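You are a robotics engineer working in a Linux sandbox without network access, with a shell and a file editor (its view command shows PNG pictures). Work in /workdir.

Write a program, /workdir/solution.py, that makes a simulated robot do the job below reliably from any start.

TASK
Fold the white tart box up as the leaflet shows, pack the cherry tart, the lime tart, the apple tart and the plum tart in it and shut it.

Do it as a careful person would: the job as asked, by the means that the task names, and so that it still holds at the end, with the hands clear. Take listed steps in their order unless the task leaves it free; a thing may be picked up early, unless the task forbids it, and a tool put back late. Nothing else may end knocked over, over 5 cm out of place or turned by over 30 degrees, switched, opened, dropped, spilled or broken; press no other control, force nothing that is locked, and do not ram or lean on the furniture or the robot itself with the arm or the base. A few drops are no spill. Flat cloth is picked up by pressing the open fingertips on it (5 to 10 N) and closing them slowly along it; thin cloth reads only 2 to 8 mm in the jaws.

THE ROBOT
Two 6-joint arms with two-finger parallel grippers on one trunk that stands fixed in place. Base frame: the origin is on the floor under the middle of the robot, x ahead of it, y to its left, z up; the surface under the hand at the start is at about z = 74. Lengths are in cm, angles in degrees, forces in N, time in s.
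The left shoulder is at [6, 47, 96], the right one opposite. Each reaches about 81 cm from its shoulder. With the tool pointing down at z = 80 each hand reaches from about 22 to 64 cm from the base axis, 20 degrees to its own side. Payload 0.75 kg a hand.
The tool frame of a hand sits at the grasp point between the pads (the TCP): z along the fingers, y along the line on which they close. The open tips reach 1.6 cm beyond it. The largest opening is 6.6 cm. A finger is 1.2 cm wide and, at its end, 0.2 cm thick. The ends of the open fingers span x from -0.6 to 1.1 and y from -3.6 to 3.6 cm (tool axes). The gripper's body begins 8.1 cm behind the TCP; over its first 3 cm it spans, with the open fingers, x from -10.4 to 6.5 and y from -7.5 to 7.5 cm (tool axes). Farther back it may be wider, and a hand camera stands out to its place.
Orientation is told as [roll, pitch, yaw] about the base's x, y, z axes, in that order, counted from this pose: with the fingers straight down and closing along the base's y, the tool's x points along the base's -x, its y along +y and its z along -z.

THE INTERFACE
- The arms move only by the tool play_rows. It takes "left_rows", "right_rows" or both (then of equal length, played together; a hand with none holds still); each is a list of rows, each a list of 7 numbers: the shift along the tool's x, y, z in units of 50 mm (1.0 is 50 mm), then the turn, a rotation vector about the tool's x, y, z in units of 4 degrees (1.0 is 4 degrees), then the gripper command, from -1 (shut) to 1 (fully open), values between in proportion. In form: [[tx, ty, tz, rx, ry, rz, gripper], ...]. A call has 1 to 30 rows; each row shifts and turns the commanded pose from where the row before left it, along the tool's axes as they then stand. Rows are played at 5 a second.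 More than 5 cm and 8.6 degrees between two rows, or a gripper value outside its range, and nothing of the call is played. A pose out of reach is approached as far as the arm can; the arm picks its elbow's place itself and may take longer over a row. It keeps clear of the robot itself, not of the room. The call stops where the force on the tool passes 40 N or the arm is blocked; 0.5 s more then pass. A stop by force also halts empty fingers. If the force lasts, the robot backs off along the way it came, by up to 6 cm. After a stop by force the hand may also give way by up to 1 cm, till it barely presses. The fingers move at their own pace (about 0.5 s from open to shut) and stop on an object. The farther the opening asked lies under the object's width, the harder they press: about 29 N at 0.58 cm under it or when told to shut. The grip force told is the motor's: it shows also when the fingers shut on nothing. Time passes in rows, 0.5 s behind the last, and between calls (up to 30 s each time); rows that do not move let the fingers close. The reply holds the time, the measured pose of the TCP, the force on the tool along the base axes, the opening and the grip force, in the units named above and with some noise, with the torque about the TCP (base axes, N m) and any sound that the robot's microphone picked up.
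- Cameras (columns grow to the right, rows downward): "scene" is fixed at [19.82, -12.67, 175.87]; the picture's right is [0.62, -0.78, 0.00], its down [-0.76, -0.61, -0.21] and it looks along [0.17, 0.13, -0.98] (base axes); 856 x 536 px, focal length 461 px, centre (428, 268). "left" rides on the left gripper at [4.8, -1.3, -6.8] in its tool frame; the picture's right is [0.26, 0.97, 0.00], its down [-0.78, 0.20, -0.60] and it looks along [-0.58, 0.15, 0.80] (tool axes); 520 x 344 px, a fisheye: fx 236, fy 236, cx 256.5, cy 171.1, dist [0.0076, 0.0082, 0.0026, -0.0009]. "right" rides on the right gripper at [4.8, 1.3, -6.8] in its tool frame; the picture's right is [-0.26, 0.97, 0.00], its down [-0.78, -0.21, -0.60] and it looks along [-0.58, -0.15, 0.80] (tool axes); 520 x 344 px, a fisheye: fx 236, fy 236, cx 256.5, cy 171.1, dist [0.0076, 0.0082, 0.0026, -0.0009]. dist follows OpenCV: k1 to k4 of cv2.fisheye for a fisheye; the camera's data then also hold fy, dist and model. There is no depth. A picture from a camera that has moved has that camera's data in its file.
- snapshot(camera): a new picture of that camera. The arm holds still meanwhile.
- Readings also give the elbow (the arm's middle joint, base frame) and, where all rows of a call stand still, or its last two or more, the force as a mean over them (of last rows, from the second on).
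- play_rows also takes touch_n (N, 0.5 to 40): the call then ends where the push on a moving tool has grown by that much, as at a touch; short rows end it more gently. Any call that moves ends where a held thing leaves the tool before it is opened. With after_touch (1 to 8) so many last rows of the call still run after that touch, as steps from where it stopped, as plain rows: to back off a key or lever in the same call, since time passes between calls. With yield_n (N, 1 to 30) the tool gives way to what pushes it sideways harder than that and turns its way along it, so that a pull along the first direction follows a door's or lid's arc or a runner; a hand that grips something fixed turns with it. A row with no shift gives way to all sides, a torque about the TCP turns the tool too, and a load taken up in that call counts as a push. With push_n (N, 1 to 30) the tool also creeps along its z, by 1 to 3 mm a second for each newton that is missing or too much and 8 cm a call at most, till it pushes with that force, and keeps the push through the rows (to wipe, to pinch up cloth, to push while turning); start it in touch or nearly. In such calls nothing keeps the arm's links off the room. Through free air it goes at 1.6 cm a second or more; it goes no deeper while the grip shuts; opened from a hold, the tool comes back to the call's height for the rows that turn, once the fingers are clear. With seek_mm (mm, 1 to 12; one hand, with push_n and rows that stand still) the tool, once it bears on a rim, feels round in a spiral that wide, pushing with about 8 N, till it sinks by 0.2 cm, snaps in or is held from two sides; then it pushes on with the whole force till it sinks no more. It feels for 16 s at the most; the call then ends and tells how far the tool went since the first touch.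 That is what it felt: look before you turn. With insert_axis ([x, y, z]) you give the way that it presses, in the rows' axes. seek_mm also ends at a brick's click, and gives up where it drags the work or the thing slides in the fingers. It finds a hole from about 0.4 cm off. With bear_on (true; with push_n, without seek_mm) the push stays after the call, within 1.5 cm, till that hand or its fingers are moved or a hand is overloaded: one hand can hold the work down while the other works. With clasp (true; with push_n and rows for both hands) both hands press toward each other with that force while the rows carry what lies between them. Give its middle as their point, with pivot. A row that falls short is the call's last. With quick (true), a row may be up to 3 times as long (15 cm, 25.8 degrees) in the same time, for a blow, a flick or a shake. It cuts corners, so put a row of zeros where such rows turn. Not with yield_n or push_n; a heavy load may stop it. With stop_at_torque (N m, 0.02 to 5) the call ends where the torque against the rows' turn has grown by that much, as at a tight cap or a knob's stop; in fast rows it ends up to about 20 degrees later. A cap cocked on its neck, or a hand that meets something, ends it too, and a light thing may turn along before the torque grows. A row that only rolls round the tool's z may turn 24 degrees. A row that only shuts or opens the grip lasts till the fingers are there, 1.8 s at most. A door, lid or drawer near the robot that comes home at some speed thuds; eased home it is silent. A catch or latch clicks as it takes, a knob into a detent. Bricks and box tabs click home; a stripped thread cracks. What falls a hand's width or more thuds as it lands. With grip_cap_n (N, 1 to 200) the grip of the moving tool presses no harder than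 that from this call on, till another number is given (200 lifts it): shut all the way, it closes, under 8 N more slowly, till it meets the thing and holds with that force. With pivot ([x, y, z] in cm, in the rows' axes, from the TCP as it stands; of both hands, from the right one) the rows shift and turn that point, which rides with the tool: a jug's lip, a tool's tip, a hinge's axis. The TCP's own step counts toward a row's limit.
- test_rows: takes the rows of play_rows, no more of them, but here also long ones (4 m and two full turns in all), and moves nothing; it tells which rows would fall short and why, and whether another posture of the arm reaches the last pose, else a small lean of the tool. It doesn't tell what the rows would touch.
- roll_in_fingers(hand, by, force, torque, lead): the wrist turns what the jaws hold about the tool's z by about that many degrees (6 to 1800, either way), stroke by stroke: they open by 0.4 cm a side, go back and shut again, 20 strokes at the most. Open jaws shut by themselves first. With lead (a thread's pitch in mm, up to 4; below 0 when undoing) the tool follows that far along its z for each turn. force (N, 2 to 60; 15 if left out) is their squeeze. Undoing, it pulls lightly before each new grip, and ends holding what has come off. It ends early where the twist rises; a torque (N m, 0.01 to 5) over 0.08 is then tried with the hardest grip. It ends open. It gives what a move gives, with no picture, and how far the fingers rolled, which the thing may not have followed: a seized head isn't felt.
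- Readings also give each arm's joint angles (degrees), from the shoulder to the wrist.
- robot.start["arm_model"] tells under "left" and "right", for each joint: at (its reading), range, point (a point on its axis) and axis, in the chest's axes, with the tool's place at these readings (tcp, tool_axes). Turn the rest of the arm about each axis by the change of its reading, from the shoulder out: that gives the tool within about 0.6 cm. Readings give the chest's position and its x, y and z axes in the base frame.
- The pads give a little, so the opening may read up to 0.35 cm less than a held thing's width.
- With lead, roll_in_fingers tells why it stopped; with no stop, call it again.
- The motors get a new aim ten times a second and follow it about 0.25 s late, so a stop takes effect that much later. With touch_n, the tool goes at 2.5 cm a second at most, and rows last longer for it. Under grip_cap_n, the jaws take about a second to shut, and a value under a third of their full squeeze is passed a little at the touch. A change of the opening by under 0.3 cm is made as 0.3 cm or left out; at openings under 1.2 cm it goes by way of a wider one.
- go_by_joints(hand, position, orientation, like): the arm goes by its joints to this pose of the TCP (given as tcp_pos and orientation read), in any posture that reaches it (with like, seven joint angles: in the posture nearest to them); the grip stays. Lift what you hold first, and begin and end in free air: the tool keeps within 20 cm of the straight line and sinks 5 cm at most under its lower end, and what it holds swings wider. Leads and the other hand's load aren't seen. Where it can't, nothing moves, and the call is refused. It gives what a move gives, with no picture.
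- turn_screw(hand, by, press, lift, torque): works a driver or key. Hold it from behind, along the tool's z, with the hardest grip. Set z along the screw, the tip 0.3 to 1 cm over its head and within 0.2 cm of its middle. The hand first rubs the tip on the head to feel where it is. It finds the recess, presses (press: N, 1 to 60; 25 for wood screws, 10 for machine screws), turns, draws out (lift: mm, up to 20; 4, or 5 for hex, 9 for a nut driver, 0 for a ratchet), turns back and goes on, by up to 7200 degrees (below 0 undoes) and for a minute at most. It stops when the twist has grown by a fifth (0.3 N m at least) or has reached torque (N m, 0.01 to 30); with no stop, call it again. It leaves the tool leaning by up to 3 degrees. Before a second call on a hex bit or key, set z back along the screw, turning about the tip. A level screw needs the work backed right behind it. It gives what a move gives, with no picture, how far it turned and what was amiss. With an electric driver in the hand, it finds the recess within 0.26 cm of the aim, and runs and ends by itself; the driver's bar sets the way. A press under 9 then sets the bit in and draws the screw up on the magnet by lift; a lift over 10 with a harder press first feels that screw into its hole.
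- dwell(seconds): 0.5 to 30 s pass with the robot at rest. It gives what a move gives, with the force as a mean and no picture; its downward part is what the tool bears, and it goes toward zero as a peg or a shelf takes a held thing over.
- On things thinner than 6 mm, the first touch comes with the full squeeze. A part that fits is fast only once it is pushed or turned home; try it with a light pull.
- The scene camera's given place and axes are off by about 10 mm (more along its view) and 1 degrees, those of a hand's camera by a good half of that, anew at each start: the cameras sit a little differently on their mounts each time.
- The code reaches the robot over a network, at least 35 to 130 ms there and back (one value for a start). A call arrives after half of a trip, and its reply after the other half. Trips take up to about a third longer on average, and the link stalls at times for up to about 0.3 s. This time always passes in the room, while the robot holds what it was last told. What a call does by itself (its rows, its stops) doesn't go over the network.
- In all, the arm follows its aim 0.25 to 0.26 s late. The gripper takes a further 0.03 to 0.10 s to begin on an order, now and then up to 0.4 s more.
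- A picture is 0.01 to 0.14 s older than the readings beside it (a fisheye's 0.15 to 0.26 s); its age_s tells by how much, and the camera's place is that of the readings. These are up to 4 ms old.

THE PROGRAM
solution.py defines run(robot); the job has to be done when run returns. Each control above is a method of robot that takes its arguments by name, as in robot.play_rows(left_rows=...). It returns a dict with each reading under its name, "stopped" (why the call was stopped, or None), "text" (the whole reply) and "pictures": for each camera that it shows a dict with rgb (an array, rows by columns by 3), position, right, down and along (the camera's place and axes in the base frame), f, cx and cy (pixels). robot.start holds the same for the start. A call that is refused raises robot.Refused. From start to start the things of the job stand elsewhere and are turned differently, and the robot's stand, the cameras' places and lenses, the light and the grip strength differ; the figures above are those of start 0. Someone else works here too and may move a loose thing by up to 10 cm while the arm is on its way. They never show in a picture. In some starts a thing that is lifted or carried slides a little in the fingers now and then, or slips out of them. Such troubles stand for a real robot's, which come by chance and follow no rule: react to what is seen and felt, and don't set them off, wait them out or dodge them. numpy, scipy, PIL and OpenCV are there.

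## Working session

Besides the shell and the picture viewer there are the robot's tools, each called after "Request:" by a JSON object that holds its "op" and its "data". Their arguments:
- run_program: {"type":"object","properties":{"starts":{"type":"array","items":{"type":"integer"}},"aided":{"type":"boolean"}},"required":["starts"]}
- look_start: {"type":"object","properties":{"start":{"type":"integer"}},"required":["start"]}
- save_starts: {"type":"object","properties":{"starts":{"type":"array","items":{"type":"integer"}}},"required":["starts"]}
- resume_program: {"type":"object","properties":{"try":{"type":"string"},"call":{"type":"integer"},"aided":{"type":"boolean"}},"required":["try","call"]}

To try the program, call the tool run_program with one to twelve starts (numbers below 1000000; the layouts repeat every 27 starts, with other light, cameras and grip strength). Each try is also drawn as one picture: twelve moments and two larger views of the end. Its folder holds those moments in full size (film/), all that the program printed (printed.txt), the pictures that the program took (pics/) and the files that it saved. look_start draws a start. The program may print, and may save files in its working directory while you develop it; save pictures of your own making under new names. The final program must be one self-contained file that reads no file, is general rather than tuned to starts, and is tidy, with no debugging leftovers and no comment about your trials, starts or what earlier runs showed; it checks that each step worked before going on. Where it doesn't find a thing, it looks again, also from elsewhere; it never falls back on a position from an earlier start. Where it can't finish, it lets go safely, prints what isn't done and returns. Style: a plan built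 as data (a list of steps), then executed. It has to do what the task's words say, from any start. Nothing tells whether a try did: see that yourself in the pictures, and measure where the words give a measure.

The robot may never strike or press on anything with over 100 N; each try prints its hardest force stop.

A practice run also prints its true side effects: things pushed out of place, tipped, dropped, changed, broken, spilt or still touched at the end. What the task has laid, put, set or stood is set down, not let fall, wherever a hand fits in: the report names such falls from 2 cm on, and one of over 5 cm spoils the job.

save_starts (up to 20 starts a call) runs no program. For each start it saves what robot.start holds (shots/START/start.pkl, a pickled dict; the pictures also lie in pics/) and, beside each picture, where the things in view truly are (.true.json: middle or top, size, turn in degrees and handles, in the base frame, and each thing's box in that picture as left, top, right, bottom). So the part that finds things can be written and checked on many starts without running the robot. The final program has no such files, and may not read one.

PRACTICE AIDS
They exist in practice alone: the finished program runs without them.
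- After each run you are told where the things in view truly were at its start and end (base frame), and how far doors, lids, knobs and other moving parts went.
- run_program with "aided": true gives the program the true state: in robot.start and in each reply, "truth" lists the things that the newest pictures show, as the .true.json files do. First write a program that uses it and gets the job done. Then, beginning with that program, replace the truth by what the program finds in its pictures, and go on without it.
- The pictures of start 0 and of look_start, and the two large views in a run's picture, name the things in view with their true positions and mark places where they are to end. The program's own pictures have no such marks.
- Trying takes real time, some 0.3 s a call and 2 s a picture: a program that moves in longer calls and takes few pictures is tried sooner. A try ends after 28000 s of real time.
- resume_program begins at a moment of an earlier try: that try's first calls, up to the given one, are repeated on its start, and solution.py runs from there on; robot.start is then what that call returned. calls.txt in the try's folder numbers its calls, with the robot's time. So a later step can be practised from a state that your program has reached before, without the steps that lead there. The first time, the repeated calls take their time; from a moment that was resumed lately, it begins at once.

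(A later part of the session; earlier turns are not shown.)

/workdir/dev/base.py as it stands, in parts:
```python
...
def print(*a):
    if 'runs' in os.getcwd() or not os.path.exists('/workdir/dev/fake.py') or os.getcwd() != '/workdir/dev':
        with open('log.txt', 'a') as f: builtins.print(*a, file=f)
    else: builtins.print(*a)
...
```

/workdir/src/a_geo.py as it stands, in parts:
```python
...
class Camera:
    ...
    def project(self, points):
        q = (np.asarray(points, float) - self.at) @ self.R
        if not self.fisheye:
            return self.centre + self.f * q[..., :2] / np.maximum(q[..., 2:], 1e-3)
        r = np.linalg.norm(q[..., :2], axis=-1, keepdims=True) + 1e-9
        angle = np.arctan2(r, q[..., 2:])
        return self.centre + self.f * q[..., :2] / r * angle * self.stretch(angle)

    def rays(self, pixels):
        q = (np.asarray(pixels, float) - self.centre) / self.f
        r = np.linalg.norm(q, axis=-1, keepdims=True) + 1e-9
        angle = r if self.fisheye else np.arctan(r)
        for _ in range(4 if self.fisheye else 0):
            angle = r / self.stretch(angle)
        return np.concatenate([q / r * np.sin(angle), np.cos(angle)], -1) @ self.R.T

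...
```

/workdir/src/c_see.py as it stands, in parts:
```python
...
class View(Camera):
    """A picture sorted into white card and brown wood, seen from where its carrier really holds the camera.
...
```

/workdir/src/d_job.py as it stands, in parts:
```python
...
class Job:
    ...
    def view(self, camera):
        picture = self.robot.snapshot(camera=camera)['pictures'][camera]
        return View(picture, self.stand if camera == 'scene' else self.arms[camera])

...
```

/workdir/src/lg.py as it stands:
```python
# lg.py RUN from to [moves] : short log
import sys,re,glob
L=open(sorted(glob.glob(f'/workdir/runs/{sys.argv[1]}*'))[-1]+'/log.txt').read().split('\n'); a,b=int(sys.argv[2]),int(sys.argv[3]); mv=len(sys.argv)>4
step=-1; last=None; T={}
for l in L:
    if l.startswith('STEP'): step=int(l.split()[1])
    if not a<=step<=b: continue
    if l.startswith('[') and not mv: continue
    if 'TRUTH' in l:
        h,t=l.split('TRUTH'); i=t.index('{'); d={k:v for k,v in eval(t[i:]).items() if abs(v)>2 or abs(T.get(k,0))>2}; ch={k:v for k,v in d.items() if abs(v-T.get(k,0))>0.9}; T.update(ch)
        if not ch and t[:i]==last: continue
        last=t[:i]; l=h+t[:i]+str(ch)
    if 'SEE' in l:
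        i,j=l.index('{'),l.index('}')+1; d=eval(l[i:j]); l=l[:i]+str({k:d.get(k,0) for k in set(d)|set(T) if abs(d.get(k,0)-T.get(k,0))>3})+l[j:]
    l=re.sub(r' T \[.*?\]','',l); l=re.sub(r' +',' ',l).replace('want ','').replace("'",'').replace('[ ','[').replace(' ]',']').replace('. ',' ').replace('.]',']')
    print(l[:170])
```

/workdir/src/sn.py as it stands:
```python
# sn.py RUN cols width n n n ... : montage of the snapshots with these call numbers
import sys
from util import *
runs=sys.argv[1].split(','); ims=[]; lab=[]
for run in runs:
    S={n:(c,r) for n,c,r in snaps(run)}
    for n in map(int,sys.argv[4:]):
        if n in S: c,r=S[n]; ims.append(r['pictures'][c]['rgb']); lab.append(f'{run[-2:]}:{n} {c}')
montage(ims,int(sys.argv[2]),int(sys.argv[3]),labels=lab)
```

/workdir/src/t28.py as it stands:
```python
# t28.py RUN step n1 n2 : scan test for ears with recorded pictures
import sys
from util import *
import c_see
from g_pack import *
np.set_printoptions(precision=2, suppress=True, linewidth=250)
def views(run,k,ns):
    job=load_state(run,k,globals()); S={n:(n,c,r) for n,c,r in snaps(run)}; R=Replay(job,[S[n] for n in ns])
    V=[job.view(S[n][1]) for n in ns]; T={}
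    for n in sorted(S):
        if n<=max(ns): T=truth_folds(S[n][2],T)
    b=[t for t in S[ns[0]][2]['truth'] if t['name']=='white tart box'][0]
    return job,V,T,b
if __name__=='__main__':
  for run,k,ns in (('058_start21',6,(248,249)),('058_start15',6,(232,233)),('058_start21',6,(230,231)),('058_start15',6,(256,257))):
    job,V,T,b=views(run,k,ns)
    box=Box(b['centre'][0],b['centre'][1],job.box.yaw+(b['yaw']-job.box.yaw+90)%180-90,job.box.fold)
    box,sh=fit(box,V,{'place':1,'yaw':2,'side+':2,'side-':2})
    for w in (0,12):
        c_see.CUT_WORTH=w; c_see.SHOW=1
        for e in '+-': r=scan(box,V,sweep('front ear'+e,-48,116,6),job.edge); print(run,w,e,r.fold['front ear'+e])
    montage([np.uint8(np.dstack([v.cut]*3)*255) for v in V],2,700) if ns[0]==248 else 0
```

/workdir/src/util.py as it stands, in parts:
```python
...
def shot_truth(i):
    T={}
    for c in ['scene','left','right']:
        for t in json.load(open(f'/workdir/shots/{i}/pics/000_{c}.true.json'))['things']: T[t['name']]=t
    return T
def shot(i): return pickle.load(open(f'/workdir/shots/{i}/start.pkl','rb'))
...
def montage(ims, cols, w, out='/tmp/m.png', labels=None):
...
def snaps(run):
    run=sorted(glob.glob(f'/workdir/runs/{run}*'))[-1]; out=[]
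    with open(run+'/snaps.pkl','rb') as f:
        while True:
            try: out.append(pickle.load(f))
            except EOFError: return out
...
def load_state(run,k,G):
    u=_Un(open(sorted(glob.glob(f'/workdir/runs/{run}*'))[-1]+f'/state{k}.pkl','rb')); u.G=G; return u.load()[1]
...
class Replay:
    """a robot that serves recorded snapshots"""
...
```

View /tmp/m1.png

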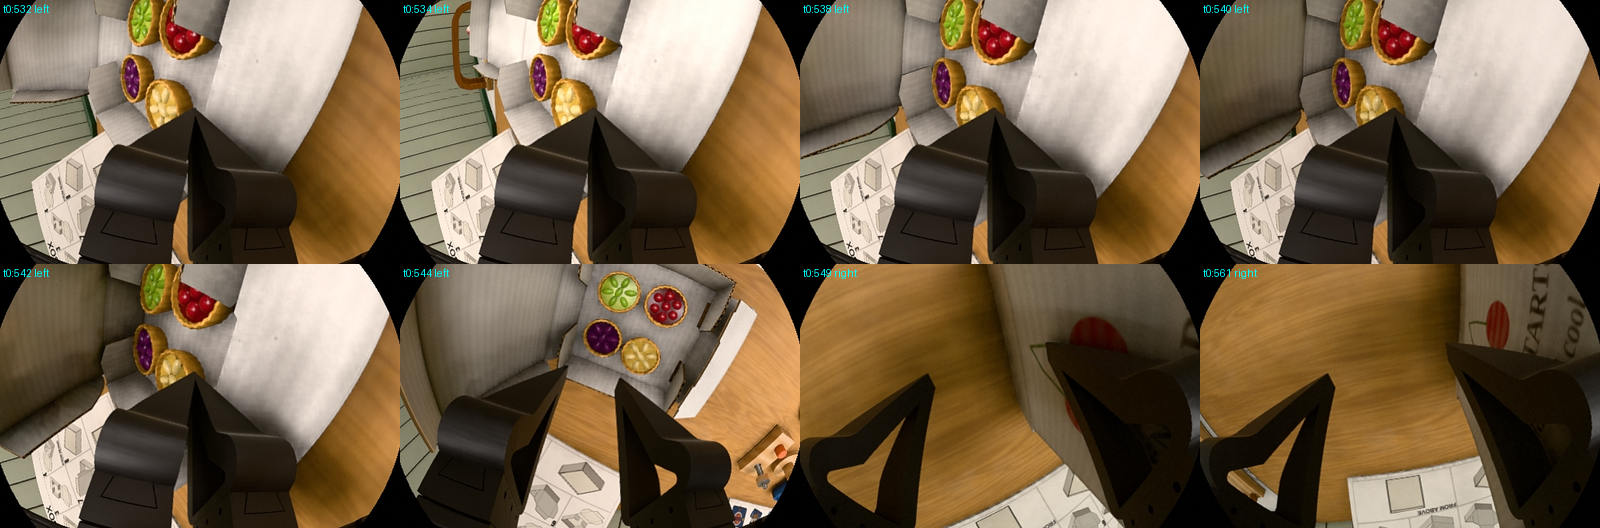

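View /workdir/runs/058_start0/film/10_790s.png

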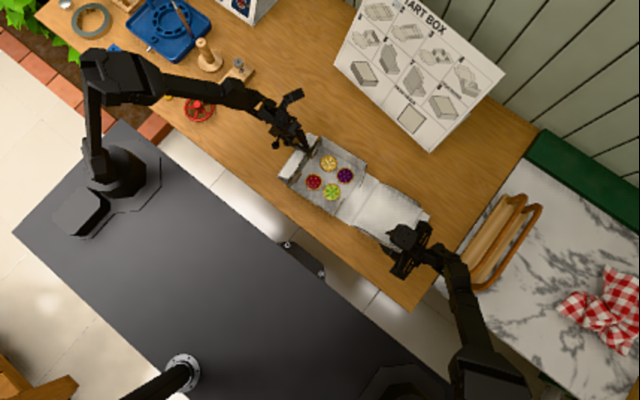

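```bash
cd /workdir/src; python3 - <<'E'
from util import *
S=[(n,c,r) for n,c,r in snaps('058_start0') if n<45 and c=='right']
print([n for n,c,r in S])
montage([r['pictures'][c]['rgb'] for n,c,r in S[3:9]],3,520,labels=[n for n,c,r in S[3:9]])
E
```

```text
[5, 8, 11, 14, 18, 22, 26, 29, 33, 43]
(1560, 688)
```

View /tmp/m.png

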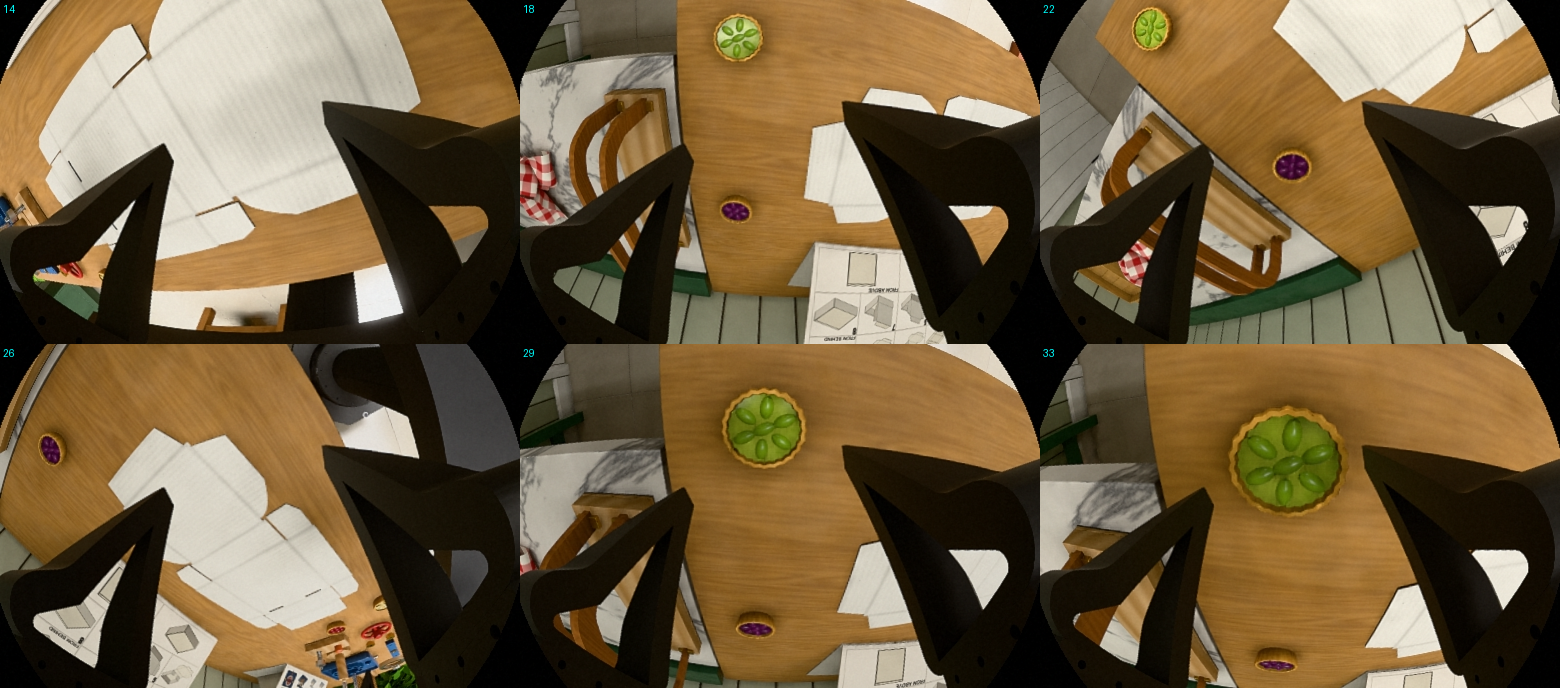

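```bash
cd /workdir/src; cat > t30.py <<'E'
from t28 import *
job=load_state('058_start0',2,globals()); S={m:(m,c,r) for m,c,r in snaps('058_start0')}
V={}
for n in (18,22,29): Replay(job,[S[n]]); V[n]=job.view('right')
V['s']=View(shot(0)['pictures']['scene'],job.stand)
# project vertical poles for a guess of the trug into the pictures
import cv2
ims=[]
for k,v in V.items():
    im=v.rgb.copy()
    for x in (38,42,46,70):
      for y,col in ((-42,(255,0,0)),(-46,(0,0,255))):
        for z in (74,80,86,92):
            p=v.project(np.array([[x,y,z]],float))[0]; cv2.circle(im,tuple(int(a) for a in p),2,col if z>74 else (0,255,0),-1)
    ims.append(im if k!='s' else im[150:450,450:856].copy())
montage(ims,2,780)
def tri(obs):
    A=np.zeros((3,3));b=np.zeros(3)
    for k,px in obs.items():
        v=V[k]; d=v.rays(np.array([px],float))[0]; M=np.eye(3)-np.outer(d,d); A+=M; b+=M@v.at
    return np.linalg.solve(A,b)
print('near inner corner',tri({18:(143,90),22:(113,113),29:(131,153)}))
print('counter corner',tri({18:(152,53),22:(100,85),29:(141,96)}))
E
python3 t30.py; python3 - <<'E'
import sys; sys.path.insert(0,'/workdir/src')
from util import *
print(sorted(shot_truth(0).keys()))
E
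```

```text
(1560, 1152)
near inner corner [ 40.28 -40.67  73.65]
counter corner [ 35.75 -39.84  71.84]
['apple tart', 'cherry tart', 'lime tart', 'plum tart', 'white tart box', 'white tart box back wall', 'white tart box front wall', 'white tart box inner wall', 'white tart box inside', 'white tart box lid', 'white tart box lid flap', 'white tart box right back ear', 'white tart box right front ear', 'white tart box right lid wing', 'white tart box right side', 'white tart box wall top']
```

View /tmp/m.png

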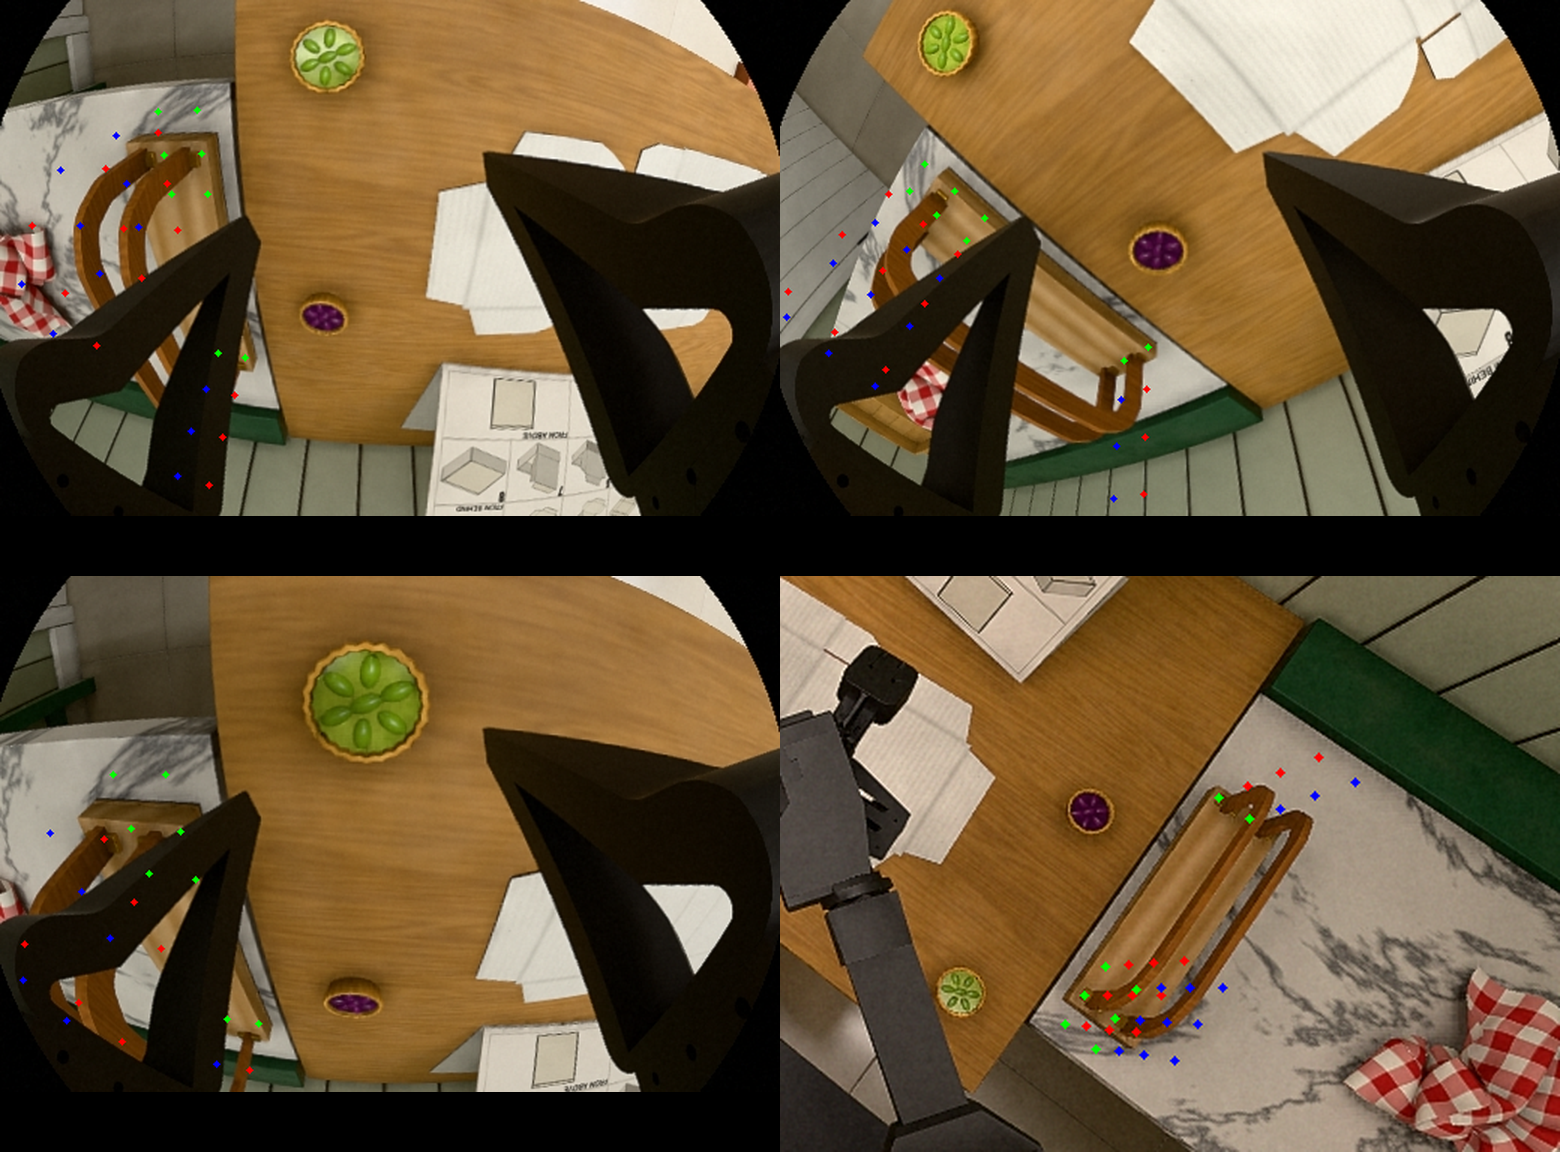

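```bash
cd /workdir/src; python3 lg.py 056_start19 17 18 1 | cut -c1-190; ls ../runs/056_start19; grep -n "def shut_lid" -A75 ../runs/056_start19/solution.py > /tmp/a; grep -n "def shut_lid" -A75 f_roll.py > /tmp/b; diff <(cut -d- -f2- /tmp/a) <(cut -d- -f2- /tmp/b) | cut -c1-170 | head -40
```

```text
STEP 17 after call 319 t=559 shut_lid []
[320] t=563 l [1.95 8.11 8.92] off [0.03 0.07 -0.01] r [0.2 -0.1 -0.2] F [1 -0 2] w 0.0 gf 23.1
[320] t=563 r [-7.65 -23.18 8.66] off [-0.07 0.09 -0.12] r [-0 0.3 0.3] F [4 2 -3] w 3.0 gf 0.0
[321] t=565 l [1.5 6.8 5.2] off [-0.08 0.05 0.17] r [0.4 -0.6 -1.2] F [-5 1 23] w 0.0 gf 22.8
[321] t=565 r [-7.65 -22.75 1.85] off [0.05 -0.02 -0.24] r [-0.2 0.2 0.1] F [-2 -1 4] w 3.0 gf 0.1
[322] t=571 r [-7.65 -11.55 14.45] off [0.11 0.01 0.12] r [0.9 -0.1 0.1] F [-2 -6 -2] w 0.21 gf 14.4
 [323] left ([40.8, 0.6, 74.6], -7.0, 3) {front: 90.5, rim: 93.9, inner: 86.5, lid: 11.6, flap: 51.7, side+: 89.7, side-: 89.7, wing-: 89.8, front ear-: 90.1, back ear-: 
[324] t=575 r [-7.65 -18.37 12.04] off [-0.13 -0.16 0.33] r [0.3 0.1 0.1] F [-0 -0 -4] w 2.52 gf 0.0
 [325] left ([40.8, 0.5, 74.2], -7.0, 0) {front: 89.5, lid: -1.2}
[326] t=579 r [-1.5 -31.22 6.77] off [-0.29 0.07 -0.05] r [-0.2 0.6 0.2] F [0 1 2] w 0.0 gf 16.6
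[328] t=586 r [-1.5 -5.25 10.63] off [0.13 -0.1 0.06] r [-0 -0 -0.2] F [-3 -6 3] w 6.39 gf 0.1
 [329] left ([40.8, 0.6, 74.2], -7.0, 0) {back: 90.6, lid: 28.8, wing+: 95.2, back ear+: 91.7}
[330] t=588 r [-1.5 -3.91 9.59] off [0.13 -0.05 -0.01] r [0.1 0.2 -0.3] F [1 -2 -2] w 6.39 gf 0.1
 [331] left ([40.8, 0.6, 74.1], -7.0, 0) {lid: 45.5}
[332] t=589 r [-1.5 -2.96 8.31] off [0.17 -0.03 0.12] r [0.3 0.5 -0.6] F [-3 -5 3] w 6.39 gf 0.2
 [333] left ([40.8, 0.6, 74.1], -7.0, 0) {lid: 60.3}
[334] t=593 l [1.5 7.89 15.02] off [0.05 -0.1 0.05] r [-0.1 -0.1 -0.1] F [-8 7 -1] w 3.09 gf 0.1
 [335] left ([40.7, 0.8, 74.1], -7.0, 0) {}
[336] t=595 l [1.5 7.89 10.52] off [0.08 -0.05 0.3] r [0.1 -0.4 -0.1] F [2 -2 2] w 3.12 gf 0.3
 [337] right ([40.7, 0.7, 74.1], -7.0, 0) {lid: 64.7}
[338] t=598 l [1.5 6.04 8.41] off [0.46 0.73 -0.09] r [0.5 -0.3 0.4] F [1 1 4] w 2.43 gf 0.8
 [339] right ([40.8, 0.7, 74.1], -8.0, 0) {lid: 71.3, flap: 93.7}
[340] t=601 l [1.5 6.53 5.87] off [0.27 0.38 -0.06] r [-0.2 -0.2 0.2] F [4 -0 3] w 2.55 gf 0.6
[340] t=601 r [-1.5 -2.5 7.24] off [-0.1 -0.07 -0.12] r [-0.3 0.1 0.1] F [-3 -6 2] w 6.39 gf 0.7
 [341] right ([40.8, 0.6, 74.1], -8.0, 0) {back: 86.7, lid: 83.6, flap: 92.1, back ear+: 89.4, back ear-: 89.6}
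[342] t=602 r [-1.5 -2.31 6.51] off [-0.16 0 0.02] r [-0.1 0.2 0] F [-3 -6 2] w 6.39 gf 0.0
 [343] right ([40.8, 0.7, 74.1], -8.0, 0) {}
[344] t=604 l [1.95 7.12 7.83] off [-0.11 -0.09 -0.35] r [-0.1 0.2 0] F [6 -2 -3] w 2.52 gf 0.2
 [345] left ([40.5, 0.8, 74.1], -8.0, 0) {}
[346] t=606 r [-1.5 -2.2 5.35] off [-0.14 0.14 0.27] r [0.6 0 0.3] F [-5 -6 3] w 6.39 gf 0.4
 [347] left ([40.6, 0.8, 74.1], -8.0, 0) {lid: 91.7, flap: 87.9}
[348] t=609 l [1.5 6 5.4] off [-0.54 0.15 -0.58] r [0.8 0.4 -0.7] F [1 1 14] w 0.0 gf 23.9
 [349] right ([40.6, 0.9, 74.1], -7.0, 0) {rim: 92.8, lid: 94.9, flap: 84.7}
[350] t=612 l [1.5 6 12] off [-0.25 -0.17 -0.43] r [0.1 0.3 -0.2] F [-1 0 -3] w 0.0 gf 23.9
[350] t=612 r [-1.5 -4 12] off [-0.11 -0.13 -0.14] r [-0.5 0.1 0.1] F [4 6 -1] w 6.39 gf 0.1
 [351] right ([40.6, 0.9, 74.1], -7.0, 0) {back: 87.7}
STEP 18 after call 351 t=612 wait []
 [353] scene None {}
calls.txt
film
film.png
log.txt
pics
printed.txt
snaps.pkl
solution.py
state15.pkl
state16.pkl
state17.pkl
state18.pkl
state19.pkl
1c1
< 1044:def shut_lid(job):
---
> 65:def shut_lid(job):
54c54,55
<     job.arms.go({front: [tucking(66, fold) for fold in np.linspace(flap, TUCK, 5)[1:]] + [tucking(69, TUCK)]}, step=0.5)
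---
>     job.arms.go({front: [tucking(66, fold, 1, 1.5) for fold in np.linspace(flap, TUCK, 5)[1:]]}, step=0.5)
>     job.arms.settle(front, tucking(69, TUCK, 1, 1.5), within=0.25, step=0.5)
56c57
<     job.arms.go({front: [tucking(73, TUCK), tucking(79, TUCK - 4)], back: [closing(66), closing(72)]}, step=0.5)
---
>     job.arms.go({front: [tucking(73, TUCK, 1, 1.5), tucking(79, TUCK - 4, 1, 1.5)], back: [closing(66), closing(72)]}, step=0.5)
69c70
<     job.arms.go({front: [pressing(9.5), pressing(6.5), pressing(5.4, 8)]}, step=1)
---
>     job.arms.go({front: [pressing(9.5), pressing(6.5), pressing(5.2, 4)]}, step=1)
74,76d74
< 
< 
< # ================================================================ dev harness
```

```bash
cd /workdir/src; grep -e '\[32[3-9]\].*TRUTH' ../runs/056_start19/log.txt | cut -c1-330;  grep -e '\[53[2-4]\].*TRUTH' ../runs/058_start0/log.txt | cut -c1-330; python3 sn.py 056_start19 4 400 323 325 329 333 335 337 339 341 345 347 349 351; ls /workdir/pics /workdir/shots | head -40
```

```text
   [323] left TRUTH ([40.8, 0.6, 74.6], -7.0, 3) {'front': 90.5, 'rim': 93.9, 'inner': 86.5, 'lid': 11.6, 'flap': 51.7, 'side+': 89.7, 'side-': 89.7, 'wing-': 89.8, 'front ear-': 90.1, 'back ear-': 93.2}
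   [325] left TRUTH ([40.8, 0.5, 74.2], -7.0, 0) {'front': 89.5, 'rim': 94.5, 'inner': 86.0, 'lid': -1.2, 'flap': 51.7, 'side+': 89.8, 'side-': 89.8, 'wing-': 89.3, 'front ear-': 89.6, 'back ear-': 93.2}
   [329] left TRUTH ([40.8, 0.6, 74.2], -7.0, 0) {'front': 90.1, 'rim': 94.4, 'inner': 85.8, 'back': 90.6, 'lid': 28.8, 'wing+': 95.2, 'wing-': 89.3, 'front ear-': 90.2, 'back ear+': 91.7, 'back ear-': 93.2}
   [532] left TRUTH ([41.5, 5.1, 74.8], 6.0, 5) {'front': 35.5, 'rim': 42.9, 'inner': 108.5, 'lid': 22.5, 'flap': 56.1, 'side+': 77.5, 'wing-': 90.6, 'front ear+': 108.0, 'front ear-': 108.5, 'back ear-': 91.1}
   [534] left TRUTH ([41.5, 5.3, 74.1], 6.0, 0) {'front': 34.3, 'rim': 43.1, 'inner': 108.7, 'lid': 4.9, 'flap': 56.1, 'side+': 77.5, 'side-': 78.1, 'wing-': 89.4, 'front ear+': 105.1, 'front ear-': 105.5}
(1600, 792)
/workdir/pics:

/workdir/shots:
0
1
10
11
12
13
14
15
16
17
18
19
2
20
21
22
23
24
25
26
3
4
5
6
7
8
9
```

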